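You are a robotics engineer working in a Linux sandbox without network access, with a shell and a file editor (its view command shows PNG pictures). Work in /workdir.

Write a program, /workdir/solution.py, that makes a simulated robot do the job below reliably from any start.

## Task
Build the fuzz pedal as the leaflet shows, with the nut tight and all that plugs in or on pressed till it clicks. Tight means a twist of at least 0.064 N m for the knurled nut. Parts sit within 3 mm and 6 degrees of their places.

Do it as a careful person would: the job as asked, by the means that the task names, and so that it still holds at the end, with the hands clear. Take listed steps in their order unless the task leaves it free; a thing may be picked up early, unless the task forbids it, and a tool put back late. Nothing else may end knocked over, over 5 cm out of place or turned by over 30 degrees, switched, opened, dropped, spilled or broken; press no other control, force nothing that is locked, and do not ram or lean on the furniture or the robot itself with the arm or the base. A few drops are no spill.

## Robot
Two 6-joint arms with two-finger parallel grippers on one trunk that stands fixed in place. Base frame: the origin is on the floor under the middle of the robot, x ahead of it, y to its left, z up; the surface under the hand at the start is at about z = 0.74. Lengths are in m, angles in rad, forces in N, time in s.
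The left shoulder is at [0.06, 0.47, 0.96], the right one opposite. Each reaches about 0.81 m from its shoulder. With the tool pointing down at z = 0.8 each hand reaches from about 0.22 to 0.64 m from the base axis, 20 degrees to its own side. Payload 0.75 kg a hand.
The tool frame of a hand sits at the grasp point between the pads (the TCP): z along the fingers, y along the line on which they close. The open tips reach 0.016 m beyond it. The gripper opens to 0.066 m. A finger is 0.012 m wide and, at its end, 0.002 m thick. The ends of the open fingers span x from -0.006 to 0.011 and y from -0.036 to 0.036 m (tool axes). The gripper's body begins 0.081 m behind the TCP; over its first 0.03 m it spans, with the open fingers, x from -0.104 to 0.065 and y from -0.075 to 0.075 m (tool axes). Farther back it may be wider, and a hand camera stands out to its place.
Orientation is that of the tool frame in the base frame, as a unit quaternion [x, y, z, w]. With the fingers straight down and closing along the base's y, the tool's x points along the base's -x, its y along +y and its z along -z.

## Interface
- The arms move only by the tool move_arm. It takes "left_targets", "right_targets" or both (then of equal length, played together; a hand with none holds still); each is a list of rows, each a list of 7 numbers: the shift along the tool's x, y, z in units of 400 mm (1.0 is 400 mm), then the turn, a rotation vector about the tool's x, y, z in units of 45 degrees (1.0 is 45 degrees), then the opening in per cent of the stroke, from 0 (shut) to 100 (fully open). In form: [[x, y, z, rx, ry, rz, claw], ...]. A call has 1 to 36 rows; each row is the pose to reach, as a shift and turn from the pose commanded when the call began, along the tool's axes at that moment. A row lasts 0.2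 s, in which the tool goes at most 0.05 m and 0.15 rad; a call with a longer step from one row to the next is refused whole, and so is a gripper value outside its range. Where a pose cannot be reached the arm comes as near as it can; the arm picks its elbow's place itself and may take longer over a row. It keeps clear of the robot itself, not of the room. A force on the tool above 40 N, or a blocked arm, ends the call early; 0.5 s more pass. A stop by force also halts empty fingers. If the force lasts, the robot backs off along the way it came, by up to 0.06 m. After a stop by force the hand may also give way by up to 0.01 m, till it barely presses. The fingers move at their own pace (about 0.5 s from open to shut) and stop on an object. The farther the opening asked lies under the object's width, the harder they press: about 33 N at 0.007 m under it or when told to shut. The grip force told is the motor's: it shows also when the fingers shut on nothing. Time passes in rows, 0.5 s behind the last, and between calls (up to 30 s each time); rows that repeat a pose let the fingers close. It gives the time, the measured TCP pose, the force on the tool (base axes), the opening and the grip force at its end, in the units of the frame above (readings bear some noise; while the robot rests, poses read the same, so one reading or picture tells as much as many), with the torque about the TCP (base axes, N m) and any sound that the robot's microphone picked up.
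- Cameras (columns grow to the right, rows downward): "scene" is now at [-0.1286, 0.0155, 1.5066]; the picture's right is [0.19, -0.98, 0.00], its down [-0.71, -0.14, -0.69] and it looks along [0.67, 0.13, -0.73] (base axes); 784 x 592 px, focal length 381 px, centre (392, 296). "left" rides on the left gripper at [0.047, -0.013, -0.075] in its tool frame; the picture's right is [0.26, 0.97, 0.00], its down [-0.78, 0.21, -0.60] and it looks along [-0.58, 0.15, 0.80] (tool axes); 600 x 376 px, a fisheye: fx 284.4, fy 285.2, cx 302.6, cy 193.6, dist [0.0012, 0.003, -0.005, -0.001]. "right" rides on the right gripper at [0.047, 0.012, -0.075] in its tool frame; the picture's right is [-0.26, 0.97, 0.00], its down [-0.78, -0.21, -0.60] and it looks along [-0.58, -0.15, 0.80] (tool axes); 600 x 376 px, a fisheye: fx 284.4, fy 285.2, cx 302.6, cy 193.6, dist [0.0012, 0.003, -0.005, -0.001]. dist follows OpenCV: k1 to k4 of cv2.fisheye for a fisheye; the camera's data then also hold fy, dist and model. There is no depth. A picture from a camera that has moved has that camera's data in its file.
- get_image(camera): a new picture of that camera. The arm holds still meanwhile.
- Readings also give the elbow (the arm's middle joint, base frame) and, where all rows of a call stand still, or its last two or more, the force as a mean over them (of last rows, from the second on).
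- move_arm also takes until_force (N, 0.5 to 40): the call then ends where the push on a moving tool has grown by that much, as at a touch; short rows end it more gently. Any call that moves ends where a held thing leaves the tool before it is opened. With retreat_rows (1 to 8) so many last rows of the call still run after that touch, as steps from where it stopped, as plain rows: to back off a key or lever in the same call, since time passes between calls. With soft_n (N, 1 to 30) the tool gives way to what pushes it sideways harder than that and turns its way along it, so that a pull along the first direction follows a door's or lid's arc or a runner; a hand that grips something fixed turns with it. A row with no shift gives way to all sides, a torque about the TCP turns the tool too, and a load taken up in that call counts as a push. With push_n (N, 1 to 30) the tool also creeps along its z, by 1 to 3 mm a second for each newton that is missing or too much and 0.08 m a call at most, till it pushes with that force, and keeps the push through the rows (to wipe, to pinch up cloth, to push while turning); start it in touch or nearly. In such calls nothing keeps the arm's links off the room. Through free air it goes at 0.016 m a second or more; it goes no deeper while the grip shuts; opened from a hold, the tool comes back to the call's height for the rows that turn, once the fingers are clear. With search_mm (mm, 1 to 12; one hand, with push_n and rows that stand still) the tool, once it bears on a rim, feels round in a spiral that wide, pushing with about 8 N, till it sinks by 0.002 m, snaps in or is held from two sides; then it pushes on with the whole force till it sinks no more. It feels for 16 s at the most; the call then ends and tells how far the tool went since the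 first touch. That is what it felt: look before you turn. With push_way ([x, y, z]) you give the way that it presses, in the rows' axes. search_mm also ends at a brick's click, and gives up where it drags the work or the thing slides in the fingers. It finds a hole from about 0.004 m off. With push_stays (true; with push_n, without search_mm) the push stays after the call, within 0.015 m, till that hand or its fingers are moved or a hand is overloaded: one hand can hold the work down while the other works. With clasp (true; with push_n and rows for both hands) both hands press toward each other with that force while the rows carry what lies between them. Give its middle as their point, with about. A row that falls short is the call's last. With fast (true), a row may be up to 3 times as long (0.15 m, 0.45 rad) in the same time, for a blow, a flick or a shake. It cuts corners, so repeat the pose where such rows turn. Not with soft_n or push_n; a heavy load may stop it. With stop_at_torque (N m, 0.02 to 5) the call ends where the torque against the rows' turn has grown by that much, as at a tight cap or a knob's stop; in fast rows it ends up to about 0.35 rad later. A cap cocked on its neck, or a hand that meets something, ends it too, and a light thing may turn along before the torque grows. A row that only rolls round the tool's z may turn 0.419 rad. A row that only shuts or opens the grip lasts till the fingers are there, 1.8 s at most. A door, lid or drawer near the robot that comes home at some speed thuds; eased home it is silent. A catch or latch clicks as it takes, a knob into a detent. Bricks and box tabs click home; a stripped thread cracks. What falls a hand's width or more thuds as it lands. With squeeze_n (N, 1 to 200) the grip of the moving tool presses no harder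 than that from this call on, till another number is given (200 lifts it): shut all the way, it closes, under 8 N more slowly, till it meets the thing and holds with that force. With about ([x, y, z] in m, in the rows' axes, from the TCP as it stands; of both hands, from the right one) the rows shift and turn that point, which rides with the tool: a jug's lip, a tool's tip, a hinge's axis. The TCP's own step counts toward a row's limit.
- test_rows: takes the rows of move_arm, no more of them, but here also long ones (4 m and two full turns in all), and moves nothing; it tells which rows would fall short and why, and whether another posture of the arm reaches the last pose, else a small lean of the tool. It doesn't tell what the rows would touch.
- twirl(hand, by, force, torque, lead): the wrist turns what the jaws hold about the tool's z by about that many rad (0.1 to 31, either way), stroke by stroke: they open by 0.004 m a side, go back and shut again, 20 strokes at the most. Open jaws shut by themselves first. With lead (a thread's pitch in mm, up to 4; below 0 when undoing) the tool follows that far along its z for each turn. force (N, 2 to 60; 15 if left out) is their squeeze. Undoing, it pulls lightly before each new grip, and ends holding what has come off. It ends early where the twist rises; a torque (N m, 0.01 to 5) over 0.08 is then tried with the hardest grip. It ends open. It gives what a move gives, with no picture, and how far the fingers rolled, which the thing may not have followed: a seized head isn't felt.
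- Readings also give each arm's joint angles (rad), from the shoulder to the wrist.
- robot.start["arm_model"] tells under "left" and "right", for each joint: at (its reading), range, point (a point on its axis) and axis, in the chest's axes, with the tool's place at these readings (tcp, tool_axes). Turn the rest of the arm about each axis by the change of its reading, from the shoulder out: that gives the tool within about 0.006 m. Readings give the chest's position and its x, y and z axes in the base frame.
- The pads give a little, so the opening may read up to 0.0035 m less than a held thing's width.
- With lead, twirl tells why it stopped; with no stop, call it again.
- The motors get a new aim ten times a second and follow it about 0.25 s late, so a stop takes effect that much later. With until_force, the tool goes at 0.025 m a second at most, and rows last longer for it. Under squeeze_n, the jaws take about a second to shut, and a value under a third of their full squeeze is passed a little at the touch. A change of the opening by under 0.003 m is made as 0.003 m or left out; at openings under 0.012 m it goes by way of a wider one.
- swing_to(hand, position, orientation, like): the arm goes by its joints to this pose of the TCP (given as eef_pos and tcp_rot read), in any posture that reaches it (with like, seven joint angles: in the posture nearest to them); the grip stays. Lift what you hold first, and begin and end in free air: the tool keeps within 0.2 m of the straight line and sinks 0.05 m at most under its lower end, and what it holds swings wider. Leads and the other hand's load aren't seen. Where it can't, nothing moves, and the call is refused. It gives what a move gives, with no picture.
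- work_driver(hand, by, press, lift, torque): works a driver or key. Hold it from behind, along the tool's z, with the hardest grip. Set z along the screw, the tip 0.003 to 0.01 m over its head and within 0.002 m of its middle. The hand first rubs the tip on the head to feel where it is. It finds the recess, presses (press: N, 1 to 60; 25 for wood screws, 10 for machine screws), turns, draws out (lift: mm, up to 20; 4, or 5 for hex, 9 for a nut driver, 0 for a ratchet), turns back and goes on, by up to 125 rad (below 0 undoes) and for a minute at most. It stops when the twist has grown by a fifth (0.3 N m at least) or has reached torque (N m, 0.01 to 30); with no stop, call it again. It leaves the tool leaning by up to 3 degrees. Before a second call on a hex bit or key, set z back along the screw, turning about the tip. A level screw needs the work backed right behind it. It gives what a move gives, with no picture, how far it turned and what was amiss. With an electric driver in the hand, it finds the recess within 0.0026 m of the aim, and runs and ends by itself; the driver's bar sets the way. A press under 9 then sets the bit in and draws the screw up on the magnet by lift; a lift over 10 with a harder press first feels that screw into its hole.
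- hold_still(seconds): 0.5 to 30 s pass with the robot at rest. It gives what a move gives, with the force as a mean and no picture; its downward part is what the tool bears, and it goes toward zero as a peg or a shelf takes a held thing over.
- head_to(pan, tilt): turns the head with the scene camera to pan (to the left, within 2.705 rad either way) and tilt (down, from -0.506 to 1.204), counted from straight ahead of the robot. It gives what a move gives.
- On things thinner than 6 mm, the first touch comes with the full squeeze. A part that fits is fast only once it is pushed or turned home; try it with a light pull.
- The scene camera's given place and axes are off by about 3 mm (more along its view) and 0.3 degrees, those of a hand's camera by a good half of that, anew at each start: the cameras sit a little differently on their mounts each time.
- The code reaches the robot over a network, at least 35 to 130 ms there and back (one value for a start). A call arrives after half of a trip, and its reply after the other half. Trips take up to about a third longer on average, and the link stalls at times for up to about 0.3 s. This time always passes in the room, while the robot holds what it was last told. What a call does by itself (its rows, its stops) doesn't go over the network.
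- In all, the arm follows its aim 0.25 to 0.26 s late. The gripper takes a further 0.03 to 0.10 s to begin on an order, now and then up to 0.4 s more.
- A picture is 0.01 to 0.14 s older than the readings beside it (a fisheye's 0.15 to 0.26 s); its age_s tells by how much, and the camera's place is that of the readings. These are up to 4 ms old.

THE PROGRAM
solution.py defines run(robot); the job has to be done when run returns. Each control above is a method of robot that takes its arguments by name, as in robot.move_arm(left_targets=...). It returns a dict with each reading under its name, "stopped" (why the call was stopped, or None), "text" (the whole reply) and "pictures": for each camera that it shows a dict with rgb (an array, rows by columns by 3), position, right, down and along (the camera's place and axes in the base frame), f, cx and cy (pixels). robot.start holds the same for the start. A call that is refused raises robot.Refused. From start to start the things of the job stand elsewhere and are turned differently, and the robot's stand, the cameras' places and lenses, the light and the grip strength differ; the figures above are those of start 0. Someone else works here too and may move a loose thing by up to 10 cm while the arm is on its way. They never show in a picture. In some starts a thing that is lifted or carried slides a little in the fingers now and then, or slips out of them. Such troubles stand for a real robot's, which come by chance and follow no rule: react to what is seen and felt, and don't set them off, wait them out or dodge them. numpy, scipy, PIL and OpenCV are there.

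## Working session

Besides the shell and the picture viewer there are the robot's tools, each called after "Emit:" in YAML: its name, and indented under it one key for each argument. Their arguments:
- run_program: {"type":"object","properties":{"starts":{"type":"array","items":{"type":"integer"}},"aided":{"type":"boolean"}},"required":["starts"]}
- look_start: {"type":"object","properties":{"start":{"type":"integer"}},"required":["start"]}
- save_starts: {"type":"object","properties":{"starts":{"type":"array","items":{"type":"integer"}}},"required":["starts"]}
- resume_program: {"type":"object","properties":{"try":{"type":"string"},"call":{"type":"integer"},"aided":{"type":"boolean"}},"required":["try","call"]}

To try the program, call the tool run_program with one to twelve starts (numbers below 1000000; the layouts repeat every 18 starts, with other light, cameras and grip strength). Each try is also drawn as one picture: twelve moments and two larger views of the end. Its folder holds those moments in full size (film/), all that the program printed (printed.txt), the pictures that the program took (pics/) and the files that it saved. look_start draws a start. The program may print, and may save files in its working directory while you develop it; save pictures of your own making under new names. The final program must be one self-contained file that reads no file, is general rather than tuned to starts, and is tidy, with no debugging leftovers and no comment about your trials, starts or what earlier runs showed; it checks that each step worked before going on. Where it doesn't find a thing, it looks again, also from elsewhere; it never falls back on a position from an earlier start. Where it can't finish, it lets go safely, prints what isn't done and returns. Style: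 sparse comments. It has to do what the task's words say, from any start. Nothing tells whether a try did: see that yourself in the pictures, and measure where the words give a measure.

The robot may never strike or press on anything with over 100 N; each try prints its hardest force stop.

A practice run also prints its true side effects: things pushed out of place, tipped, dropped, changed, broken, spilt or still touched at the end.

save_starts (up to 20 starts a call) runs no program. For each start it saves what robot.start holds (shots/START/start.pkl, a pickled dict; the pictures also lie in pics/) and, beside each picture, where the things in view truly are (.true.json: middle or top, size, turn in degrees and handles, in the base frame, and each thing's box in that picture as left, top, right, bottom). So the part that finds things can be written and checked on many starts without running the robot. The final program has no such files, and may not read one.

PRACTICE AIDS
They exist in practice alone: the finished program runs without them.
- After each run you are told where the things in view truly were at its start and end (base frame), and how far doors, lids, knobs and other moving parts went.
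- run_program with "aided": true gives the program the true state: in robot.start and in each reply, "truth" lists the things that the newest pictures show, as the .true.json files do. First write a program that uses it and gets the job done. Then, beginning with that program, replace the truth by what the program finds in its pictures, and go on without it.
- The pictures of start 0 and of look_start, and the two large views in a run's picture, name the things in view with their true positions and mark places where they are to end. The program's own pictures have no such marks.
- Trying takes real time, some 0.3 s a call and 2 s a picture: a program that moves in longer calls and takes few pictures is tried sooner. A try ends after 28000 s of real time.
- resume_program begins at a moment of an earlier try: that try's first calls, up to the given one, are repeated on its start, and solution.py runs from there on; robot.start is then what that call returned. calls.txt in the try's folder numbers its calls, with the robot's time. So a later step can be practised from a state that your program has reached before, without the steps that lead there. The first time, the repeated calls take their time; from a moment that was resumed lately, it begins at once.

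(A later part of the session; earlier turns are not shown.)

```bash
cd /workdir; cat src/g_find.py src/h_plan.py
```

```text
# ---------------------------------------------------------------- finding the parts

WORK_AREA = np.array([[0.14, -0.58], [0.78, 0.5]])
FAR = 0.42


def blobs(view, key):
    """Patches of a colour: pixel, place over the table, area in mm2, and whether all of it shows."""
    mask = np.uint8((agreement(view.look, COLOURS.index(key)) > 0) & view.clear)
    mask = cv2.morphologyEx(mask, cv2.MORPH_CLOSE, np.ones((3, 3), np.uint8))
    _, labels, stats, centres = cv2.connectedComponentsWithStats(mask)
    cut = set(np.unique(labels[cv2.dilate(np.uint8(~view.clear), np.ones((3, 3), np.uint8)) > 0]))
    places = view.on_level(centres, TABLE + 8 * MM)
    ranges = np.linalg.norm(places - view.T[:3, 3], axis=1)
    areas = stats[:, cv2.CC_STAT_AREA] * (ranges / MM / view.focal[0]) ** 2
    wanted = (stats[:, cv2.CC_STAT_AREA] >= 10) & (ranges < FAR) & (places[:, :2] > WORK_AREA[0]).all(1) & (places[:, :2] < WORK_AREA[1]).all(1)
    return [(centres[i], places[i], areas[i], i not in cut) for i in np.nonzero(wanted)[0] if i]


def clusters(points, radius):
    """Index lists of the points that lie together, the fullest first."""
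    points, groups = np.array(points).reshape(-1, 3), []
    near = np.linalg.norm(points[:, None] - points, axis=2) < radius
    while near.any():
        groups.append(np.nonzero(near[near.sum(1).argmax()])[0])
        near[groups[-1]] = near[:, groups[-1]] = False
    return groups


def resting(model, R, place):
    """The pose of a model that lies on the table, turned by R, with its main piece over place."""
    return pose([*(place[:2] - (R @ model.centres[0])[:2]), TABLE - (model.points @ R[2]).min()], R)


class Patch:
    """What a view shows on a level grid round a place, to be compared with a model laid there."""

    def __init__(self, view, model, key, place, reach, scene):
        self.eye, self.key, self.shifts = view.T[:3, 3], COLOURS.index(key), 0
        self.cell = min(model.radius / 14, 2.5 * MM)
        self.margin = int(reach / self.cell)
        half = int(1.15 * (model.radius + min(model.radius, 0.015)) / self.cell) + self.margin
        steps = np.arange(-half, half + 1) * self.cell
        points = place + np.stack(np.meshgrid(steps, steps, [0]), -1)[:, :, 0]
        uv = np.float32(view.project(points))
        rays = unit(points - self.eye)
        others = [body for body in scene + view.others if np.linalg.norm(body.centre - place) < body.model.radius + 2 * half * self.cell]
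        self.seen = np.float32((cv2.remap(np.uint8(view.clear), uv, None, cv2.INTER_NEAREST) > 0) &
                               (cast(others, self.eye, rays.reshape(-1, 3))[1] < 0).reshape(uv.shape[:2]))
        inner = slice(self.margin, len(steps) - self.margin)
        self.rays, look = rays[inner, inner], cv2.remap(view.look, uv, None, cv2.INTER_LINEAR)
        slack = np.ones((3, 3) if model.large else (1, 1), np.uint8)
        self.agree = {c: cv2.dilate(np.float32(agreement(look, c)), slack) * self.seen for c in {*model.colours, self.key, BARE}}

    def compare(self, body):
        """For each shift of the body: its likeness, and the share of it in sight."""
        depth, prism = body.model.cast(apply(inv(body.T), self.eye), self.rays.reshape(-1, 3) @ body.T[:3, :3])
        colour = np.where(prism < 0, -1, body.model.colours[prism]).reshape(self.rays.shape[:2])
        # Only the top of a white thing is brighter than the table.
        height = np.where(colour == WHITE, depth.reshape(colour.shape) * self.rays[..., 2], -1)
        colour[(colour == WHITE) & (height < height.max() - 0.7 * MM)] = BARE
        shape = np.uint8(colour >= 0)
        ring = np.float32(cv2.dilate(shape, np.ones((7, 7), np.uint8)) - cv2.dilate(shape, np.ones((3, 3), np.uint8)))
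        layers = {c: np.float32(colour == c) for c in np.unique(colour[colour >= 0])}
        weights = {c: (layer.sum() + 10) ** -0.5 for c, layer in layers.items()}
        total = sum(weights[c] * layers[c].sum() for c in layers)
        likeness = sum(cv2.matchTemplate(self.agree[c], layers[c] * weights[c], cv2.TM_CCORR) for c in layers) / total
        likeness -= cv2.matchTemplate(np.maximum(self.agree[self.key], 0), ring, cv2.TM_CCORR) / ring.sum()
        return likeness, cv2.matchTemplate(self.seen, np.float32(shape), cv2.TM_CCORR) / shape.sum()


def best_views(views, place, scene, count, favoured):
    def merit(view):
        uv = view.project(place + np.array([[0, 0, 0], [1, 0, 0], [-1, 0, 0], [0, 1, 0], [0, -1, 0]]) * 0.012)
        uv = uv[view.inside(uv)]
        shown = (view.colours_at(scene, uv)[1] < 0).sum() if len(uv) else 0
        distance = np.linalg.norm(place - view.T[:3, 3])
        return shown ** 2 / distance * (distance < FAR) * (1 if view in favoured else 0.4)

    merits = np.array([merit(view) for view in views])
    return [views[i] for i in np.argsort(-merits)[:count] if merits[i] > 0.3 * merits.max()]


def likeness(views, body, key, scene):
    """How well the colours of the pictures go with a body."""
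    place = apply(body.T, body.model.centres[0])
    sums = np.sum([Patch(view, body.model, key, place, 0, scene).compare(body) for view in views], 0).ravel()
    return sums[0] / (sums[1] + 0.1)


def fit_lying(views, body, scene, reaches, rise=0.3, tilt=0.5):
    """Fits a body whose height and tilt are known within so many mm and degrees; gives how well the pictures bear it out."""
    fit = Fit(scene).free(body, [8, 8, rise], [tilt, tilt, 15]).see(views, [body])
    for view in views[1:]:
        fit.free(view, *((0.5, 0.15) if view.arm is views[0].arm else (1.5, 0.3)))
    before = [view.T for view in views]
    fit.solve(reaches)
    for view, T in zip(views, before):
        view.T = T
    return fit.support()


def fit_pedal(views, pedal, scene):
    """The score and pose of the pedal in close views. Its many parallel edges can trap a fit, so a poor one is begun anew round about."""
    def trial(shift):
        body = pedal.at(pedal.T @ pose([*shift, 0]))
        flat = pose([*body.T[:2, 3], TABLE], rot_z(heading(body.T[:, 0])))
        return Fit(scene).see(views, [body]).free(body, [3, 3, 1], [0.5, 0.5, 2], mean=flat).solve((6, 4, 2.5, 1.5)).support(), body.T

    first = trial([0, 0])
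    if first[0] > 0.48:
        return first
    best = max((trial(shift * MM) for shift in grid([-3, 0, 3], [-7, -3.5, 0, 3.5, 7])), key=SCORE)
    return best if best[0] > first[0] + 0.04 else first


def orient(views, body, scene, marks=MARKS):
    """Turns a body that stands till its mark, if it has one, lies where the views show it; gives by what margin."""
    mark, scores = marks.get(body.name.split()[-1]), []
    if not mark or max((body.T @ P)[2, 2] for P in mark.poses) < 0.9 and not body.model.large:
        return 0.0
    for P in mark.poses:
        values, world = [[-1e-9]], apply(body.T @ P, mark.points)
        for view in views:
            uv = view.project(world)
            depth, which = view.colours_at([body.at(body.T @ P)] + scene, uv)[:2]
            slack = np.where(which == 0, mark.depth, 1.5 * MM)
            shown = view.inside(uv) & (depth > np.linalg.norm(world - view.T[:3, 3], axis=1) - slack)
            if shown.any():
                values.append(mark.measure(cv2.remap(view.look, np.float32(uv[None, shown]), None, cv2.INTER_LINEAR)[0]))
        scores.append(np.concatenate(values).mean())
    if len(scores) < 5: print("      orient", body.name, np.array(scores))  #D
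    body.T = body.T @ mark.poses[np.argmax(scores)]
    return max(scores) - np.median(scores)


def pointer_angle(view, knob):
    """By how much the pale line on a knob's top is turned from where its pose has it."""
    along, across = np.arange(2, 6.3, 0.25), np.arange(-2, 2.1, 0.2)

    def paleness(angle):
        points = grid(across, along, [16]) @ rot_z(angle).T * MM
        look = cv2.remap(view.look, np.float32(view.project(apply(knob.T, points))[None]), None, cv2.INTER_LINEAR)[0]
        vivid = np.hypot(look[:, 0], look[:, 1]).reshape(len(along), -1)
        return ramp(-vivid / np.percentile(vivid, 75), -0.8, -0.3) + 1e-9

    angle = max(np.arange(-pi, pi, 6 * DEG), key=lambda angle: paleness(angle)[:, np.abs(across) < 0.7].sum())
    weights = paleness(angle)
    return angle - np.clip(np.polyfit(along, weights @ across / weights.sum(1), 1)[0], -0.2, 0.2)


def recognise(views, judges, name, part, place, reach, scene, lift=0.0):
    """The best pose of a part within reach of a place, as (score, body); its colours are scored in the judges' views."""
    model, guesses = part.model, []
    for R in part.rests:
        middle = apply(resting(model, R, place), model.centres[0]) + lift * UP
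        patches = [Patch(view, model, part.key, middle, reach, scene) for view in views]
        cell, margin, odd = patches[0].cell, patches[0].margin, 0.08 * (R is not part.rests[0])
        turns = part.turns if abs(R[2, 2]) > 0.9 else 1
        count = int(2.6 * model.radius / cell / turns) if turns else 1
        for yaw in np.arange(count) * 2 * pi / (count * (turns or 1)):
            body = Body(name, model, raised(resting(model, rot_z(yaw) @ R, place), lift))
            alike, shown = np.sum([patch.compare(body) for patch in patches], 0)
            score = alike / (shown + 0.3 * len(views))
            row, column = np.unravel_index(score.argmax(), score.shape)
            body.shift(np.array([column - margin, row - margin, 0, 0, 0, 0]) * cell)
            guesses.append((score.max() - odd, odd, body))
    guesses.sort(key=lambda guess: -guess[0])
    pixels = np.clip(1.5 * cell * views[0].focal[0] / np.linalg.norm(place - views[0].T[:3, 3]), 3, 8)
    results = []
    for score, odd, body in guesses:
        if score < max(guesses[0][0] - 0.12, 0) or len(results) == 4:
            break
        if all(np.abs(body.points - other.points).max() > 0.45 * model.radius for _, other in results):
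            support = fit_lying(views, body, scene, (pixels, 0.6 * pixels, 1.8))
            results.append(((support + likeness(judges, body, part.key, scene)) / 2 - odd, body))
    return max(results, key=SCORE, default=(0.0, None))


def find_parts(views, parts, scene):
    """Looks for these parts (name: Part) wherever the views show their colours; gives name: (score, body)."""
    found, scene = {}, list(scene)
    for key in ("orange", "board", "brass", "teal", "purple", "green", "red", "blue", "yellow", "gold", "white", "black"):
        names = [name for name, part in parts.items() if part.key == key]
        if not names:
            continue
        area, large = parts[names[0]].area, parts[names[0]].model.large
        seeds = [(view, place) for view in views for uv, place, size, _ in blobs(view, key)
                 if min(0.2 * area, 300) < size < 2.5 * area and view.colours_at(scene, uv[None])[1][0] < 0]
        results, sure = [], []
        for group in clusters([place for _, place in seeds], 0.06 if large else 0.012)[:4 + 2 * len(names)]:
            place, showing = np.mean([seeds[i][1] for i in group], 0), [seeds[i][0] for i in group]
            chosen = best_views(views, place, scene, 2 if large else 3, showing)
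            judges = best_views(views, place, scene, 7, views) if large else chosen
            here = [recognise(chosen, judges, name, parts[name], place, 0.06 if large else 0.01, scene) for name in names if chosen]
            results += [result for result in here if result[1]]
            sure += [body.name for score, body in here if score > 0.6 and score == max(s for s, _ in here)]
            if all(sure.count(name) > (name.startswith("transistor") and len(names) > 1) for name in names):
                break
        for score, body in sorted(results, key=lambda result: -result[0]):
            taken = any(other.distance(body.centre[None])[0] < 4 * MM for other in scene)
            if score > 0.28 and body.name not in found and not taken:
                found[body.name] = score, body
                scene.append(body)
    return found


class Surplus:
    """For each colour, by how much it goes better with the pixels of a view than the known bodies do."""

    def __init__(self, view, scene):
        look, clear = view.look[::2, ::2], view.clear[::2, ::2]
        depth, _, _, expected = view.colours_at(scene, grid(np.arange(0, view.size[0], 2), np.arange(0, view.size[1], 2)))
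        agree = np.array([agreement(look, colour) for colour in range(len(COLOURS))])
        about = [cv2.dilate(np.uint8(expected == colour).reshape(clear.shape), np.ones((3, 3))) for colour in range(len(COLOURS))]
        self.view, self.depth, self.clear = view, np.where(clear, depth.reshape(clear.shape), 0), clear
        self.agree, self.gain = agree, (agree - np.where(about, agree, -1).max(0)) * clear

    def at(self, points):
        """The rows and columns of points, and their ranges (infinite where hidden)."""
        column, row = np.moveaxis(np.clip(self.view.project(points) / 2 + 0.5, 0, self.view.size / 2 - 1).astype(int), -1, 0)
        ranges = np.linalg.norm(points - self.view.T[:3, 3], axis=-1)
        return row, column, np.where((ranges < self.depth[row, column] + 2 * MM) & (points[..., 2] > TABLE - 2 * MM), ranges, np.inf)

    def tally(self, model, centres, turns):
        """For each pose of a model: the gain over the part of the picture that it covers, and the mean agreement there."""
        ways, points, colours = model.aspects
        k = (np.einsum("pij,pi->pj", turns, self.view.T[:3, 3] - centres) @ ways.T).argmax(1)
        row, column, ranges = self.at((points[k] - model.centre) @ turns.transpose(0, 2, 1) + centres[:, None])
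        size, where = (colours[k] >= 0) / ranges ** 2, (colours[k], row, column)
        return (self.gain[where] * size).sum(1), (self.agree[where] * size).sum(1) / (size.sum(1) + 100)


def find_stray(views, name, part, place, scene, hints):
    """The best pose of a part near a place, at any height and tilt, as (score, body); hints are tried as well."""
    model, key, rng = part.model, COLOURS.index(part.key), np.random.default_rng(0)
    clues, steps = [Surplus(view, scene) for view in views], np.arange(-0.07, 0.071, 0.004)
    space = grid(place[0] + steps, place[1] + steps, TABLE + np.arange(0.004, 0.066, 0.004))
    votes = 0
    for clue in clues:
        row, column, _ = clue.at(space)
        votes += np.sqrt(cv2.GaussianBlur(np.float32(ramp(clue.gain[key], 0.3, 1)), (0, 0), 250 * model.radius))[row, column]
    odds = (votes + 1e-3) ** 8
    centres = space[rng.choice(len(space), 2500, p=odds / odds.sum())]
    turns = Rotation.random(len(centres), rng).as_matrix()
    turns[:1200] = [rot_z(rng.uniform(0, 2 * pi)) @ part.rests[k % len(part.rests)] for k in range(1200)]

    def merit(centres, turns):
        return sum(clue.tally(model, centres, turns)[0] for clue in clues)

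    merits = merit(centres, turns)
    for count, spread in zip((500, 250, 120, 60, 60, 40, 40, 40, 40, 40), np.geomspace(0.25, 0.04, 10)):
        best = np.argsort(-merits)[:count]
        centres, turns, merits = centres[best], turns[best], merits[best]
        for _ in range(max(2, 400 // count)):
            tried = (centres + rng.normal(0, 0.6 * spread * model.radius, (count, 3)),
                     Rotation.from_rotvec(rng.normal(0, spread, (count, 3))).as_matrix() @ turns)
            gains = merit(*tried)
            better = gains > merits
            centres[better], turns[better], merits[better] = tried[0][better], tried[1][better], gains[better]
    results, guesses = [], []
    for i in np.argsort(-merits):
        body = Body(name, model, pose(centres[i] - turns[i] @ model.centre, turns[i]))
        if len(guesses) < 6 and merits[i] > max(0.7 * merits.max(), 0) and not any(same_pose(body, other) for other in guesses):
            guesses.append(body)
    for body in guesses + [Body(name, model, hint.T) for hint in hints if hint and np.linalg.norm(hint.centre - place) < 0.08]:
        support = fit_lying(views, body, scene, (6, 4, 2.5, 1.5), 4, 10)
        body.perched = any(other.gap_to(body.points).min() < 2 * MM for other in scene)
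        if not body.perched:
            axis = np.abs(body.T[2, :3]).argmax()
            flat = uprighting(body.T[:3, axis] * body.T[2, axis]) @ body.T[:3, :3]
            body.T = resting(model, flat, apply(body.T, model.centres[0]))
            support = fit_lying(views, body, scene, (4, 2.5, 1.5))
        alike = np.mean([clue.tally(model, body.centre[None], body.T[None, :3, :3])[1] for clue in clues])
        results.append((support - 0.07 - np.clip(support - alike, 0, 0.1 if model.large else 1) / 2, body))
        print("      stray", round(support, 2), round(alike, 2), body.centre * 1e3, body.T[2, :3])  #D
    return max(results, key=SCORE, default=(0.0, None))


def rolled(body, degrees):
    """The pose of a body after a turn about the x axis through the middle of its main piece."""
    return body.T @ pose(body.model.centres[0], rot_x(degrees * DEG)) @ pose(-body.model.centres[0])


def same_pose(a, b):
    return a.distance(b.points).max() < min(0.15 * a.model.radius, 3 * MM) and angle_between(a.T[:3, 2], b.T[:3, 2]) < 0.3


def find_lost(views, name, part, place, scene, hints, on_stand):
    """The best pose of a part as (score, body): on the table wherever the last views show it, or anyhow near a place."""
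    ways = [(part, scene)]
    if on_stand:
        ways.append((ON_STAND[name], [other for other in scene if other.name != f"{name} stand"]))
    score, body = max((find_parts(views[-6:], {name: kind}, others).get(name, (0, None)) for kind, others in ways), key=SCORE)
    near = best_views(views, place, [], 3, views)
    if score < 0.62 and len(near) > 1:
        if part.model.large:
            hints = hints + [recognise(near[:2], near, name, part, place, 0.06, [], lift)[1] for lift in (0.008, 0.018, 0.028)]
        rival, stray = find_stray(near, name, part, place, scene, [body, *hints])
        if rival > score:
            score, body = rival, body if body and same_pose(body, stray) else stray
    if body:
        body.T = max((rolled(body, turn) for turn in ALIKE.get(name.split()[-1], [0])), key=lambda T: T[2, 2])
        orient(near, body, scene, UNDERSIDES)
    return score, body


class Spot(Outline):
    """A point seen at a pixel, in the guise of an outline."""

    def __init__(self, view, body, uv):
        self.view, self.body, self.points, self.uv, self.normal = view, body, np.zeros((2, 3)), np.array([uv, uv]), np.eye(2)
        self.miss, self.trust, self.quality = np.zeros(2), np.full(2, 0.3), np.ones(2)


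class Calibration(Fit):
    """A fit in which each view is tied to its arm, whose joints read wrong by unknown offsets."""

    def __init__(self, views, scene=()):
        super().__init__(scene)
        self.views, self.arms = views, list(dict.fromkeys(view.arm for view in views))
        self.nodes = views + self.arms

    def normal_equations(self, scale):
        H, g = super().normal_equations(scale)
        root = 1 / np.repeat([0.6 * MM, 0.003], 3)
        for view in self.views:
            k = np.r_[self.columns(view), self.columns(view.arm)]
            J = np.c_[np.eye(6), -view.arm.jacobian(view.read + view.arm.offsets, view.arm.mount)] * root[:, None]
            H[np.ix_(k, k)] += J.T @ J
            g[k] -= J.T @ (root * offset(view.T, view.arm.camera(view.read)))
        for arm in self.arms:
            k = self.columns(arm)
            H[k, k] += np.eye(6) / 0.03 ** 2
            g[k] -= arm.offsets / 0.03 ** 2
        return H, g


def calibrate_roughly(views):
    """Finds the joint offsets that make the views agree on where the coloured patches are."""
    keys = {"red": 340, "yellow": 340, "blue": 340, "purple": 380, "green": 380, "gold": 150, "teal": 900}
    seen = {key: [(view, uv) for view in views for uv, _, area, whole in blobs(view, key) if whole and 0.5 < area / size < 1.6]
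            for key, size in keys.items()}
    for radius, scale in ((0.045, 12), (0.025, 6), (0.012, 3), (0.008, 2)):
        fit = Calibration(views)
        for sightings in seen.values():
            places = [view.on_level(uv, TABLE + 8 * MM) for view, uv in sightings]
            for group in clusters(places, radius):
                if len(group) > 1:
                    mark = Body("mark", None, pose(np.mean([places[i] for i in group], 0)))
                    fit.free(mark, [50, 50, 1.5], 1)
                    fit.outlines += [Spot(sightings[i][0], mark, sightings[i][1]) for i in group]
        for factor in (2, 1.4, 1, 1):
            fit.step(factor * scale)


def calibrate_finely(views, bodies):
    fit = Calibration(views, bodies)
    for body in bodies:
        fit.free(body, [50, 50, 0.3], [0.3, 0.3, 10])
        fit.see([view for view in views if np.linalg.norm(body.centre - view.T[:3, 3]) < 0.34], [body])
    return fit.solve((3, 2, 1.5))


def find_kit(views):
    """Finds the parts, calibrates the arms on the plainest, then looks anew for the rest."""
    calibrate_roughly(views)
    kit = KIT | ON_STAND
    plain = {name: part for name, part in kit.items() if part.key not in ("white", "black", "gold")}
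    found = {name: result for name, result in find_parts(views, plain, []).items() if result[0] > 0.5}
    calibrate_finely(views, [body for _, body in found.values()])
    rest = {name: part for name, part in kit.items() if name not in found}
    found |= find_parts(views, rest, [body for _, body in found.values()])
    calibrate_finely(views, [body for score, body in found.values() if score > 0.4])
    return found


def balance_colours(views):
    """Sets each camera's gains so that the table comes out mid grey."""
    table = np.stack(np.meshgrid(np.linspace(0.3, 0.6, 15), np.linspace(-0.2, 0.2, 15), [TABLE]), -1).reshape(-1, 3)
    pixels = []
    for view in views:
        uv = view.project(table)
        u, v = uv[view.inside(uv)].astype(int).T
        pixels.append(view.raw[v, u][view.clear[v, u]] + 1.0)
    pixels = np.vstack(pixels)
    level = pixels.mean(1, keepdims=True)
    return PALETTE["table"][0] / (np.median(level) * np.median(pixels / level, 0))


def fit_mount(views):
    """The camera's pose on the hand, from where it sees the fingers in all these views."""
    eye, pair = copy.copy(views[0]), fingers(views[0].gap)
    eye.T, eye.riders = eye.arm.mount, []
    eye.raw = np.sort([view.raw for view in views], axis=0)[len(views) // 2:-2].mean(0)
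    fit = Fit().free(eye, 2.5, 0.2)
    steps = np.arange(-8, 8.1, 0.8) * MM
    shifts = np.stack(np.meshgrid(steps, steps, steps), -1).reshape(-1, 3)
    contrast = 0
    for finger in pair:
        outline = Outline(eye, finger, pair, spacing=6)
        uv = eye.project(apply(finger.T, outline.points) - shifts[:, None])
        contrast += (eye.sample(uv + 3 * outline.normal) - eye.sample(uv - 3 * outline.normal)).mean((1, 2))
    eye.shift(np.r_[shifts[contrast.argmax()], 0, 0, 0])
    for reach in (4, 3, 2, 1.5):
        fit.outlines = [Outline(eye, finger, pair, spacing=1.5) for finger in pair]
        for outline in fit.outlines:
            outline.inner[:] = BLACK
            outline.trust *= np.where(outline.points[:, 2] > -0.015, 1, 0.1)
            outline.match(reach)
        for scale in (1.0, 0.7):
            fit.step(scale * reach)
    return eye.T


# ---------------------------------------------------------------- planning

def floor(points):
    """The height of the table, or of the robot's own deck."""
    return np.where(points[..., 0] < 0.19, 0.85, TABLE)


class Bench:
    """What stands on the table, and the room that it leaves."""

    def __init__(self):
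        self.bodies, self.missing, self.reserved = {}, {}, []
        self.fence, self.far, self.daring = ConvexHull(CORE), 0.6, 0.0

    def adopt(self, body, views):
        """Notes a part that these views show, and its stand if it lies on one."""
        name, scene = body.name, [other for other in self.others() if not other.name.startswith(body.name)]
        orient(best_views(views, body.centre, scene, 5, views), body, scene)
        if name in STANDS and len(body.model.prisms) > len(KIT[name].model.prisms):
            self.bodies[f"{name} stand"], body.model = Body(f"{name} stand", STANDS[name], body.T), KIT[name].model
        self.bodies[name] = body
        self.missing.pop(name, None)

    def lose(self, body):
        """A body is to be looked for; till it is found, it is still avoided where it was."""
        self.missing[body.name] = body.centre

    @contextmanager
    def supposing(self, bodies):
        real, self.bodies = self.bodies, bodies
        try:
            yield
        finally:
            self.bodies = real

    def mark_out(self):
        """The parts show how far the free table top reaches."""
        points = np.vstack([body.points[:, :2] for body in self.bodies.values()] + [self.fence.points])
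        self.fence, self.far = ConvexHull(points), max(self.far, points[:, 0].max() + 8 * MM)

    def outside(self, points):
        return (points[..., :2] @ self.fence.equations[:, :2].T + self.fence.equations[:, 2]).max(-1)

    def ground(self, points):
        """The height to stay above: table, strange things at the sides, leaflets at the back."""
        sides = np.clip(2 * (self.outside(points) - 0.03 - self.daring), 0, 0.09) * (np.abs(points[..., 1]) > 0.2)
        return floor(points) + np.maximum(sides, 2.8 * (points[..., 0] - self.far - self.daring))

    def others(self, name=None):
        return [body for body in self.bodies.values() if body.name != name]

    def room(self, points, name, limit):
        """Each point's distance from all bodies but one, if under limit."""
        room = np.full(len(points), limit)
        for body in self.others(name):
            local = apply(inv(body.T), points)
            near = np.nonzero(((local > body.model.low - limit) & (local < body.model.high + limit)).all(1))[0]
            if len(near):
                room[near] = np.minimum(room[near], body.model.distance(local[near]))
        return room

    def free_space(self, points, name):
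        """How far places on the table are from the nearest body but one, or from its known extent."""
        return np.min([0.01 - self.outside(points)] + [body.gap_to(points) for body in self.others(name) + self.reserved], 0)

    def gap_round(self, body):
        return self.free_space(apply(body.T, body.model.lattice), body.name).min()

    def clearance(self, T, gap, name, ground=True):
        """The room round a hand, in units of the least that will do."""
        local = hull(gap)
        points = apply(T, local)
        room = self.room(points, name, 0.012)
        if ground:
            room = np.minimum(room, points[:, 2] - self.ground(points))
        return (room / (0.4 * MM + 0.035 * (FINGERTIP[2] - local[:, 2]))).min()

    def lift_needed(self, points, name, cruise=0.0):
        needed = (np.maximum(self.ground(points), TABLE + cruise) - points[:, 2]).max()
        for body in self.others(name):
            near = body.gap_to(points) < 0.018
            if near.any():
                needed = max(needed, body.points[:, 2].max() - points[near, 2].min())
        return max(needed + 0.015, 0.0)

    def travel(self, arm, T):
        """Up, across over everything on the way, and straight down to T; a load is carried low."""
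        points, name = hull(max(arm.opening, arm.gap))[::3], arm.load and arm.load.name
        cruise = 0.05 if self.missing or not arm.load else 0.0
        if arm.load:
            points = np.vstack([points, arm.load.points, apply(arm.load.T, arm.load.model.lattice)])

        def lifted(T):
            return raised(T, self.lift_needed(apply(T, points), name, cruise))

        start, end = lifted(arm.tool), lifted(T)
        if not arm.aim_known:
            arm.line(start, learn=0)
            arm.anchor()
        poses = arm.route(start, end)
        lifts = ndimage.maximum_filter1d([self.lift_needed(apply(P, points), name, cruise) for P in poses], 5)
        poses = [raised(P, lift) for P, lift in zip(poses, ndimage.uniform_filter1d(lifts, 3))]
        legs = [arm.straight(arm.tool, poses[0]), arm.joints(poses), arm.straight(poses[-1], T)]
        legs = [np.clip(leg, JOINT_LOW + arm.offsets - 0.08, JOINT_HIGH + arm.offsets + 0.04) for leg in legs]
        arm.follow([q for leg, stride in zip(legs, (0.025, 0.035, 0.025)) for q in arm.paced(leg, stride)])


CORE = np.array([[0.3, -0.2], [0.3, 0.2], [0.58, 0.2], [0.58, -0.2]])
```

```bash
cd /workdir; cat src/i_moves.py; awk '/===== nut/,/===== cap/' runs/061_start91/log.txt | cut -c1-220 | grep -E "NUT|twists|^ +[-0-9]|pop|snap|PUSH" | head -60
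```

```text
class Move:
    """A way for an arm to take a body to a goal; grasp is the tool's pose in the body's frame."""

    def __init__(self, arm, body, grasp, hold, spare, goal):
        self.arm, self.body, self.grasp, self.spare, self.goal = arm, body, grasp, spare, goal
        self.width, self.play, self.fits = hold.width, hold.play, False
        self.held, self.regarded, self.alarms, self.returns = inv(grasp), False, 0, 0


def pad_middle(turn, depth):
    """The middle of the level line across the pads that lies depth over their lowest corner, in the tool's frame."""
    corners = FINGERS[1].prisms[0].points[[0, 1, 5, 4]] * [1, 0, 1]
    heights = corners @ turn[2] - (corners @ turn[2]).min() - depth
    return np.mean([a + (b - a) * h / (h - k) for a, b, h, k in
                    zip(corners, np.roll(corners, 1, 0), heights, np.roll(heights, 1)) if h * k < 0], 0)


def grasps(body, holds, steepest, skew=0.0):
    """Tool poses that pinch a body with a nearly level closing line, each with its hold and merit; skew takes it by the corners."""
    R, found = body.T[:3, :3], []
    for hold in holds:
        if hold.axis is not None:
            closings = [s * rot_z(turn) @ R[:, hold.axis] for s in (-1, 1) for turn in {skew, -skew}]
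            hold = copy.copy(hold)
            hold.width *= cos(skew) + sin(skew)
        elif abs(R[2, 2]) > 0.9:
            closings = [rot_z(a * DEG)[:, 0] for a in range(0, 360, 15)]
        else:
            closings = [s * unit(np.cross(UP, R[:, 2])) for s in (-1, 1)]
        for y, tilt, depth in itertools.product(closings, np.arange(-49, 50, 7) * DEG, hold.depths):
            if abs(y[2]) < 0.6 and abs(tilt) <= steepest and hold.width < STROKE - 5 * MM:
                z = unit(np.cross(y, UP) * sin(tilt) + np.cross(y, np.cross(y, UP)) * cos(tilt))
                turn = np.array([np.cross(y, z), y, z]).T
                if hold.axis is None and abs(R[2, 2]) > 0.9:
                    middle = pad_middle(turn, depth)
                else:
                    middle = FINGERTIP - UP * (depth - 5 * MM * abs(sin(tilt))) / cos(tilt)
                merit = hold.merit + 80 * (depth - hold.depths[0]) - 6 * max(abs(y[2]) - 0.3, 0)
                found.append((pose(apply(body.T, hold.centre) - turn @ middle, turn), hold, merit))
    return found


def ease(arm, tools, margin=0.0):
    """How well an arm manages these tool poses; minus infinity where it does not."""
    higher = tools + pose([0, 0, 0.05]) - np.eye(4)
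    leeway = np.minimum(arm.leeway(tools), arm.leeway(higher))
    wrists = (tools[:, :3, :3] @ WRIST_HULL.T + tools[:, :3, 3:]).transpose(0, 2, 1)
    clear = (wrists[..., 2] > floor(wrists) + 3 * MM).all(1)
    return np.where((leeway > margin) & clear, np.minimum(leeway / 0.3, 1) - 2 * (1 + tools[:, 2, 2]), -np.inf)


class Planner:
    """Chooses arms, grasps and places to set things down."""

    def __init__(self, bench, arms):
        self.bench, self.arms, self.builder, self.parts = bench, arms, None, dict(KIT)

    def taking(self, body, tool, hold):
        """The spare opening with which the hand can go down round a body, and its merit."""
        if body.distance(apply(tool, hull(hold.width + 1.2 * MM)[:2 * len(FINGER_HULL)])).min() < 0:
            return 0, -np.inf
        for spare, merit in ((12 * MM, 0), (8 * MM, -0.3), (5 * MM, -0.8)):
            spare = min(spare, STROKE - hold.width)
            clearance = min(self.bench.clearance(tool, hold.width + s, body.name) for s in (0, spare))
            if clearance >= 1:
                return spare, merit + min(clearance, 3) / 4
        return 0, -np.inf

    def transfer(self, body, goal_sets, steepest=pi, facing=None, skew=0.0, sink=0.0):
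        """The best move of a body to each set of goal poses in turn, where there is one.

        facing is a point on whose side the camera should be at the goal; sink is the room needed under the fingers there.
        """
        options = grasps(body, self.parts[body.name].holds, steepest, skew)
        if not options:
            return
        tools, taking = np.array([tool for tool, _, _ in options]), cache(lambda i: self.taking(body, *options[i][:2]))
        starts = np.array([ease(arm, tools) + [merit for _, _, merit in options] for arm in self.arms])
        if not any(taking(i)[0] for i in np.argsort(-starts.max(0)) if starts[:, i].max() > -np.inf):
            return
        for goals in goal_sets:
            pairs = []
            for arm, start in zip(self.arms, starts):
                usable = np.nonzero(start > -np.inf)[0]
                for goal in goals if len(usable) else ():
                    ends = goal @ inv(body.T) @ tools[usable]
                    merits = start[usable] + ease(arm, ends, 0.02 if facing is None else 0.07)
                    if facing is not None:
                        merits += 0.4 * np.clip(ends[:, :2, 0] @ (facing - goal[:3, 3])[:2] / 0.02, -1, 1)
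                    pairs += [(merits[k], arm, usable[k], goal, ends[k]) for k in np.nonzero(merits > -np.inf)[0]]
            best, tried = (-np.inf, None), 0
            for merit, arm, i, goal, end in sorted(pairs, key=lambda pair: -pair[0]):
                if merit + 1.5 < best[0] or tried > (40 if best[1] else 250):
                    break
                hold, (spare, bonus) = options[i][1], taking(i)
                if not spare:
                    starts[:, i] = -np.inf
                    continue
                tried += 1
                clearance = self.bench.clearance(raised(end, -sink), hold.width + LET_GO, body.name)
                merit += bonus + min(clearance, 3) / 4
                if clearance >= 1 and merit > best[0]:
                    best = merit, Move(arm, body, inv(body.T) @ tools[i], hold, spare, goal)
            if best[1]:
                yield best[1]

    def fitting(self, body):
        """The move that takes a body straight to its place on the pedal, if there is one."""
        part, pedal = self.parts[body.name], self.bench.bodies["base"]
        if body.T[2, 2] < 0.8 or body.name not in STANDS and (body.T[2, 2] < 0.95 or body.perched):
            return None
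        place = raised(pedal.T @ part.place, part.drop)
        count = part.turns or 12
        goals = [place @ pose(R=rot_z(2 * pi * k / count)) for k in range(count)]
        steepest, sink = (50 * DEG, 0) if body.name in STANDS else (15 * DEG, 2 * MM)
        for move in self.transfer(body, [goals], steepest, pedal.centre, sink=sink):
            move.fits = True
            return move

    def spots(self, body):
        """Free places on the table, first those that the builder reaches easily."""
        places = grid(np.arange(0.22, 0.6, 0.015), np.arange(-0.36, 0.36, 0.015), [TABLE])
        gaps = self.bench.free_space(places, body.name) - min(body.model.radius, 0.035 if body.model.large else 0.02)
        reach = np.linalg.norm((places - self.builder.shoulder)[:, :2], axis=1)
        merits = np.minimum(gaps, 0.03) / 0.015 - np.clip((np.abs(reach - 0.45) - 0.08) / 0.04, 0, 2)
        merits -= np.linalg.norm(places - body.centre, axis=1) / 0.15
        chosen = []
        for i in np.argsort(-merits):
            if gaps[i] > 0.004 and all(np.linalg.norm(places[i] - p) > 0.025 for p in chosen):
                chosen.append(places[i])
        return chosen

    def setting_down(self, body, attitudes=None, good=lambda moved: True, skew=0.0):
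        """Moves that set a body down on a free spot, in its present attitude or one of these, so that it is good."""
        sets = ([body.at(resting(body.model, rot_z(yaw) @ R, spot))
                 for yaw in np.arange(12) * pi / 6 for R in attitudes or [body.T[:3, :3]]] for spot in self.spots(body))
        yield from self.transfer(body, ([moved.T for moved in each if self.bench.gap_round(moved) > 0.008 and good(moved)]
                                        for each in sets), skew=skew)

    def staging(self, body):
        """A move that sets a body down where, and how, it is easier to take on."""
        def handier(arms, skew=0.0):
            for steepest in [30 * DEG] if upright else tipped - np.array([48, 41, 34]) * DEG:
                if self.can_take(body, arms, steepest):
                    break
                yield from self.setting_down(body, good=lambda moved: self.can_take(moved, arms, steepest), skew=skew)

        tipped = angle_between(body.T[:3, 2], UP)
        upright, hinge = tipped < 0.3, unit(np.cross(body.T[:3, 2], UP))
        shorts = [0] if upright else [0, 40] if body.model.large else [0, 8, 16]
        raising = [rot(hinge * (tipped - short * DEG)) @ body.T[:3, :3] for short in shorts]
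        if tipped > 2.3:
            raising = [turn(s * pi / 2) for turn in (rot_x, rot_y) for s in (1, -1)]
        ready = (move for move in itertools.islice(self.setting_down(body, raising), 30) if self.fitting(settled(body.at(move.goal))))
        return next(itertools.chain(ready, handier([self.builder]), () if upright else self.setting_down(body, raising),
                                    *(handier(self.arms, skew) for skew in SKEWS)), None)

    def aside(self, body):
        """A move that just takes a body out of the way."""
        return self.boldly(lambda: next((move for skew in SKEWS for move in self.setting_down(body, skew=skew)), None))

    def boldly(self, plan):
        """The plan that goes least far into the unknown round the parts."""
        for self.bench.daring in (0, 0.012, 0.025, 0.04, 0.06):
            move = plan()
            if move:
                return move

    def unstacking(self, name):
        """A move that takes a part other than this one off what it is perched on."""
        return next(filter(None, (self.aside(body) for body in self.bench.others(name) if body.perched and body.name != "base")), None)

    def clearing(self, body):
        """A move that takes a close neighbour of a body away."""
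        gaps = {other: other.gap_to(body.points).min() for other in self.bench.others(body.name)
                if other.name in KIT and other.name not in ("base", *STANDS)}
        return next(filter(None, (self.aside(other) for other in sorted(gaps, key=gaps.get) if gaps[other] < 0.03)), None)

    def passing(self, body, goals):
        """How closely a body passes the others when it is carried to each of these poses."""
        shifts = goals[:, None, :3, 3] - body.T[:3, 3]
        turns = wrap(heading(goals[:, :3, 0].T) - heading(body.T[:, 0]))
        corners = grid(*np.linspace(body.model.low, body.model.high, 3).T[:2], [0]) @ body.T[:3, :3].T
        swept = [body.T[:3, 3] + shifts * share + corners @ Rotation.from_euler("z", -turns[:, None] * share).as_matrix()
                 for share in (0.2, 0.4, 0.6, 0.8)]
        return np.min([other.gap_to(np.hstack(swept)).min(1) for other in self.bench.others(body.name)], 0)

    def workplace(self):
        """Chooses the builder; gives whether the base will then be in a place that serves, and the next move, if any."""
        bodies, pedal, move = self.bench.bodies, self.bench.bodies["base"], self.unstacking("base")
        if move:
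            return False, move
        thin = [bodies[name] for name in STANDS if name in bodies]
        loose = [body for body in bodies.values() if body.name in KIT and not body.model.large and body not in thin]
        fixed = {name: body for name, body in bodies.items() if body not in loose}
        poses = np.array([pedal.T] + [pose([x, y, TABLE], rot_z(yaw * DEG)) for x in np.arange(0.25, 0.52, 0.015)
                                      for y in np.arange(-0.24, 0.24, 0.015) for yaw in range(0, 360, 15)])

        def placed(points):
            return (poses[:, :3, :3] @ points.T + poses[:, :3, 3:]).transpose(0, 2, 1)

        outlines = placed(pedal.model.lattice[pedal.model.lattice[:, 2] == 0])
        with self.bench.supposing(fixed):
            gaps = self.bench.free_space(outlines, "base").min(1)
        in_way = np.zeros((len(loose), len(poses)), bool)
        for k, body in enumerate(loose):
            gap = body.gap_to(outlines).min(1)
            in_way[k], gaps = gap < 0.008, np.where(gap < 0.008, gaps, np.minimum(gaps, gap))
        work = placed(np.array([part.place[:3, 3] for part in KIT.values()]))
        reaches = np.array([np.linalg.norm((work - arm.shoulder)[..., :2], axis=2).max(1) for arm in self.arms])
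        merits = np.minimum(gaps, 0.03) / 0.015 - np.maximum(reaches - 0.54, 0) / 0.03 - np.maximum(reaches[::-1] - 0.6, 0) / 0.04
        merits -= 1.5 * in_way.sum(0) + np.maximum(0.285 - work[..., 0].min(1), 0) / 0.005
        merits -= np.clip(1 - self.passing(pedal, poses) / 0.02, 0, 1.2)
        merits[:, 0] += -np.inf if pedal.perched else 1.5
        merits[(reaches > 0.585) | (gaps < 0.006)] = -np.inf
        tried = []
        for k, i in zip(*np.unravel_index(np.argsort(-merits, axis=None), merits.shape)):
            if merits[k, i] == -np.inf or len(tried) > 60:
                break
            if any(k == j and np.abs(work[m] - work[i]).max() < 0.025 for j, m in tried):
                continue
            tried.append((k, i))
            self.builder, there = self.arms[k], {"base": pedal.at(poses[i])}
            cleared = fixed | {body.name: body for body, out in zip(loose, in_way[:, i]) if not out}
            with self.bench.supposing(cleared | there):
                if not all(self.boldly(lambda: self.fitting(body)) for body in thin):
                    continue
            with self.bench.supposing(cleared):
                move = self.boldly(lambda: next(self.transfer(pedal, [[poses[i]]]), None)) if i else None
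            if in_way[:, i].any() and (move or not i):
                self.bench.reserved = [there["base"]]
                move, self.bench.reserved = self.aside(loose[in_way[:, i].argmax()]), []
            if move or not (i or in_way[:, i].any()):
                return not in_way[:, i].any(), move
        return False, None

    def way_out(self, body):
        """The short shift that takes a body farthest into the open."""
        def openness(way):
            shifted = apply(body.T, body.model.lattice) + way
            reach = min(np.linalg.norm((body.centre + way - arm.shoulder)[:2]) for arm in self.arms)
            return self.bench.free_space(shifted, body.name).min() - 0.5 * max(reach - 0.5, 0.28 - body.centre[0] - way[0], 0)

        return max((rot_z(a * DEG)[:, 0] * 0.035 for a in range(0, 360, 20)), key=lambda way: openness(way) + openness(way / 2))

    def viewpoint(self, place, earlier, active, height):
        """An arm and a tool pose that show a place from another side than the earlier views did."""
        best = -np.inf, None, None
        seen = [unit(view.T[:3, 3] - place) for view in earlier]
        for arm in self.arms:
            outward = unit((place - arm.shoulder) * [1, 1, 0])
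            turns = [rot(np.cross(outward, UP) * lean * DEG) @ rot_z(yaw * DEG) @ DOWN
                     for lean in (-15, 0, 20, 40) for yaw in range(0, 360, 30)]
            tools = np.array([pose(place - R @ [0.015, 0, height], R) for R in turns])
            for merit, T in zip(ease(arm, tools), tools):
                side = unit(apply(T, arm.mount[:3, 3]) - place)
                merit += 2 * min([angle_between(side, other) for other in seen] + [0.6]) + 0.7 * (arm is active)
                if merit > best[0]:
                    T = raised(T, self.bench.lift_needed(apply(T, hull(STROKE)), None))
                    merit -= 20 * (T[2, 3] - place[2] - height)
                    best = max(best, (merit if arm.leeway(T) > 0 else -np.inf, arm, T), key=SCORE)
        return best[1:]

    def fingertip(self, spot):
        """The arm and the hand's turn with which shut fingertips best press on a spot."""
        tools = np.array([pose(spot - R @ FINGERTIP, R) for R in (rot_z(a * DEG) @ DOWN for a in range(0, 360, 15))])
        rooms = np.array([min(self.bench.clearance(raised(T, 1.5 * MM), 0, None), 3) for T in tools])
        merits = np.array([ease(arm, tools) + rooms + (arm is self.builder) for arm in self.arms])
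        k, i = np.unravel_index(merits.argmax(), merits.shape)
        if merits[k, i] == -np.inf:
            raise Trouble("no fingertip gets there")
        return self.arms[k], tools[i, :3, :3]

    def assemble(self, names):
        """Makes these parts pieces of the pedal."""
        pedal = self.parts["base"] = copy.copy(KIT["base"])
        prisms = list(pedal.model.prisms)
        for name in names:
            prisms += [prism.moved(KIT[name].place) for prism in KIT[name].model.prisms]
            if KIT[name].model.large:
                pedal.key, pedal.area = KIT[name].key, KIT[name].area
        pedal.model = self.bench.bodies["base"].model = Model(prisms)

    def can_take(self, body, arms, steepest):
        """Whether one of these arms can take a body easily, with its hand within an angle of the body's axis."""
        options = [o for o in grasps(body, self.parts[body.name].holds, pi) if angle_between(-o[0][:3, 2], body.T[:3, 2]) < steepest]
        eases = np.max([ease(arm, np.array([tool for tool, _, _ in options])) for arm in arms], 0) if options else []
        return any(e > -0.3 and self.taking(body, tool, hold)[1] > 0.3 for e, (tool, hold, _) in zip(eases, options))


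def settled(body):
    """A body that was let go nearly upright, once it has fallen onto its foot."""
    if body.T[2, 2] < 0.9:
        return body
    return body.at(resting(body.model, uprighting(body.T[:3, 2]) @ body.T[:3, :3], apply(body.T, body.model.centres[0])))


LET_GO, SKEWS = 4 * MM, (0, 15 * DEG, 32 * DEG)
ORDER = ["battery", "board", "transistor 1", "transistor 2", "black jack", "white jack", "blue pot", "yellow pot", "red pot",
         "switch", "cover", "washer", "nut", "cap", "blue knob", "yellow knob", "red knob"]
NUT 0.0 6.0 gap 0.0198 [-0.22  0.08 -0.54]
   [667 move_arm] heard: pop
   twists [0.03 0.06 0.08 0.05] [ 0.22 -0.72 -1.84] 0.0198
   [672 move_arm] heard: snap
NUT 0.75 5.3 gap 0.0195 [0.76 0.5  0.77]
   [685 move_arm] heard: pop
   twists [0.09 0.06 0.09 0.05] [ 0.21  0.6  -0.67] 0.0191
NUT 1.5 5.6 gap 0.0198 [1.55 0.8  1.12]
   twists [0.04 0.07 0.06 0.01] [ 0.23  1.49 -0.25] 0.0198
NUT 2.25 4.4 gap 0.0191 [1.23 1.23 1.26]
   twists [0.02 0.08 0.02 0.07] [ 0.74  0.19 -0.58] 0.0191
NUT 3.0 3.9 gap 0.0198 [-0.13 -0.12  0.38]
   twists [0.01 0.06 0.09 0.07] [ 0.32  0.36 -0.96] 0.0198
NUT 3.75 3.2 gap 0.0191 [-0.2  -0.83 -0.84]
   twists [0.05 0.01 0.01 0.09] [-0.3  -0.33 -2.39] 0.0191
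NUT 4.5 2.2 gap 0.0198 [-1.67  0.18 -1.15]
   twists [0.09 0.04 0.02 0.06 0.03 0.05 0.08 0.07 0.07 0.07 0.04 0.06] [ 0.66 -1.72 -2.33] 0.0198
NUT 5.25 1.6 gap 0.0191 [0.73 1.25 0.25]
   twists [ 0.1   0.05  0.12  0.07  0.02  0.03  0.05  0.03  0.05  0.03  0.04  0.05  0.05  0.09  0.1   0.05  0.08  0.11  0.03  0.11  0.07  0.04  0.07  0.1   0.09  0.04  0.04  0.01  0.01  0.06  0.04 -0.    0.05
  0.06  0.07  0.1   0.08  0.13  0.12  0.15  0.14  0.18  0.17] [ 0.85  1.44 -1.31] 0.0191
PUSH switch 8 [-0.42 -0.44  1.25] [-0.1 -1.  14.1]
   [855 move_arm] heard: snap
PUSH switch 14 [-0.83 -0.21  0.49] [ 0.2  0.4 16.5]
```

```bash
cd /workdir; grep -il "crack" runs/06[01]_start*/log.txt runs/059_start*/log.txt; awk '/===== cover/,/===== washer/' runs/061_start90/log.txt | cut -c1-200 | head -120
```

```text
===== cover
  note 125 locate cover score 0.69 d [-0.5  -0.32  0.06] [-0.08  0.17 -0.01]
straddle [ 0.14 -1.06  0.3 ]
take right cover miss [ 0.24 -0.76  0.8 ] tilt 7
gap 0.0594 0.06 32.6 miss [ 0.24 -0.76  0.8 ]
  note 126 inspect True cover score 0.69 d [ 0.28 -0.04 -0.19] [-0.21  0.01  0.06]
  note 127 sight base score 0.49 d [-1.11  0.31 -1.58] [0.54 0.03 0.09]
      unmoved 0.72 0.72
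  note 128 inspect True cover score 0.72 d [0.07 0.   0.11] [-0.25 -0.02  0.04]
      load on pedal [ 7.06 -1.33 58.66  0.21  0.14  0.24]
      unmoved 0.73 0.73
  note 129 inspect True cover score 0.73 d [ 0.07 -0.    0.09] [-0.18 -0.01  0.02]
      load on pedal [-2.35 -3.14 43.44 -0.83  0.08 -0.42]
ABOVE [ 1.17 -0.49 27.98]
ENTER 21.5 [ 0.62  1.53 23.96] [-3.5 -6.7 -0.5]
ENTER 17.0 [ 1.03  3.51 23.7 ] [ 0.5 -1.7  5.4]
  note 130 sight base score 0.48 d [ 0.05  0.02 -0.49] [-0.19 -0.21  0.05]
      unmoved 0.71 0.71
  note 131 inspect True cover score 0.71 d [ 0.11 -0.01  0.1 ] [-0.21 -0.05  0.04]
      load on pedal [ 3.87 -4.64 63.95 -0.38  0.13  0.4 ]
      unmoved 0.72 0.69
  note 132 inspect True cover score 0.72 d [ 0.12 -0.01  0.11] [-0.17 -0.03  0.05]
      load on pedal [-2.17 -3.01 40.62 -0.73 -0.2  -0.17]
ABOVE [-1.11 -0.55 26.11]
ENTER 21.5 [-0.88 -0.06 25.52] [-4.  -6.3  5. ]
  note 133 sight base score 0.36 d [-1.32 -0.61 -2.92] [ 0.26 -0.28 -0.32]
      unmoved 0.72 0.72
  note 134 inspect True cover score 0.72 d [0.07 0.03 0.14] [-0.29  0.01  0.05]
      load on pedal [ 3.34 -2.19 64.55 -0.02 -0.02  0.33]
      unmoved 0.71 0.71
  note 135 inspect True cover score 0.71 d [ 0.07 -0.01  0.1 ] [-0.2   0.02  0.05]
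      load on pedal [-1.88 -3.59 39.26 -0.47  0.37 -0.04]
ABOVE [ 0.42 -0.16 29.09]
ENTER 21.5 [ 0.84  0.17 28.38] [-4.  -6.7  7.7]
  note 136 sight base score 0.48 d [1.58 0.42 3.34] [-0.37  0.11  0.13]
      unmoved 0.72 0.73
  note 137 inspect True cover score 0.72 d [0.13 0.02 0.12] [-0.28 -0.01  0.03]
      load on pedal [ 2.73 -4.21 62.98  0.06  0.1   0.58]
      unmoved 0.72 0.69
  note 138 inspect True cover score 0.72 d [ 0.14 -0.    0.13] [-0.17  0.    0.03]
      load on pedal [-1.17 -1.5  43.24 -0.57  0.04 -0.17]
ABOVE [ 0.91 -0.25 28.37]
ENTER 21.5 [ 1.    0.41 25.44] [ 1.6 -0.5  8.7]
  note 139 sight base score 0.48 d [-0.    0.4  -0.14] [ 0.63  0.2  -0.06]
      unmoved 0.72 0.72
  note 140 inspect True cover score 0.72 d [0.12 0.01 0.15] [-0.23  0.    0.04]
      load on pedal [ 5.38 -2.42 65.56 -0.31  0.19  0.61]
      unmoved 0.72 0.73
  note 141 inspect True cover score 0.72 d [0.14 0.02 0.13] [-0.25  0.05  0.05]
      load on pedal [-2.9  -3.91 41.54 -0.85  0.1   0.  ]
AGAIN [-0.5  -2.88 25.38]
      unmoved 0.7 0.72
  note 142 inspect True cover score 0.70 d [0.06 0.02 0.09] [-0.22  0.06  0.05]
      load on pedal [-0.45  0.76 39.37  0.29  0.29 -0.25]
      unmoved 0.7 0.71
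  note 143 inspect True cover score 0.70 d [ 0.03 -0.01  0.08] [-0.08  0.08  0.06]
      load on pedal [ 1.98  0.29 33.01  0.24 -0.23  0.21]
ABOVE [ 0.4   1.12 29.25]
ENTER 21.5 [ 0.53  0.81 22.32] [0.2 0.8 0.4]
ENTER 17.0 [ 1.07  0.47 17.73] [-2.  -3.1 -0.7]
ENTER 12.5 [ 1.39  1.9  17.69] [-0.1 -1.4  0. ]
  note 144 sight base score 0.49 d [ 0.06 -0.19  0.13] [-0.32  0.06 -0.04]
      unmoved 0.72 0.72
  note 145 inspect True cover score 0.72 d [0.14 0.   0.15] [-0.2   0.02  0.04]
      load on pedal [ 1.5  -4.41 68.8  -0.68  0.12  0.77]
      unmoved 0.71 0.7
  note 146 inspect True cover score 0.71 d [0.12 0.01 0.16] [-0.22  0.08  0.07]
      load on pedal [-1.74 -1.64 37.29 -0.32  0.24  0.18]
ABOVE [-0.9  -0.89 26.52]
ENTER 21.5 [ 1.44  1.44 25.16] [0.7 1.8 4.3]
  note 147 sight base score 0.46 d [ 0.06 -0.09  0.51] [ 0.2  -0.1  -0.16]
      unmoved 0.72 0.73
  note 148 inspect True cover score 0.72 d [0.16 0.04 0.16] [-0.33  0.08  0.06]
      load on pedal [ 3.89 -5.25 58.63  0.32 -0.05  0.54]
      unmoved 0.71 0.7
  note 149 inspect True cover score 0.71 d [0.12 0.03 0.17] [-0.28  0.1   0.09]
      load on pedal [-3.65 -1.17 42.67 -0.14 -0.16 -0.32]
AGAIN [-1.4   0.04 28.57]
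      unmoved 0.71 0.7
  note 150 inspect True cover score 0.71 d [0.12 0.01 0.18] [-0.22  0.1   0.06]
      load on pedal [ 0.12 -0.88 45.65 -0.55  0.37  0.16]
      unmoved 0.7 0.71
  note 151 inspect True cover score 0.70 d [ 0.04 -0.01  0.12] [-0.13  0.08  0.07]
      load on pedal [ 1.75  0.21 32.74  0.09 -0.04 -0.04]
ABOVE [ 0.56 -0.04 28.31]
ENTER 21.5 [-0.02 -1.77 18.33] [-3.1 -3.6  0.1]
ENTER 17.0 [-0.04 -1.45 14.52] [ 0.2  0.1 -0.1]
ENTER 12.5 [-0.11 -0.65  8.66] [ 2.4  3.3 -0.8]
ENTER 8.0 [-0.24 -0.55  6.48] [-2.3 -5.5  0.3]
ENTER 3.5 [ 0.3  -0.08  2.35] [1.7 2.  1. ]
ENTER -1.0 [ 0.42 -0.68  0.52] [ 0.5 -0.9  5.7]
let go 0.0661 0.0
  note 152 check cover score 0.68 d [-0.75 -0.82 -0.37] [-0.57 -0.19  0.35]
== checkpoint 676 cover t=1072.9 real=987
===== washer
```

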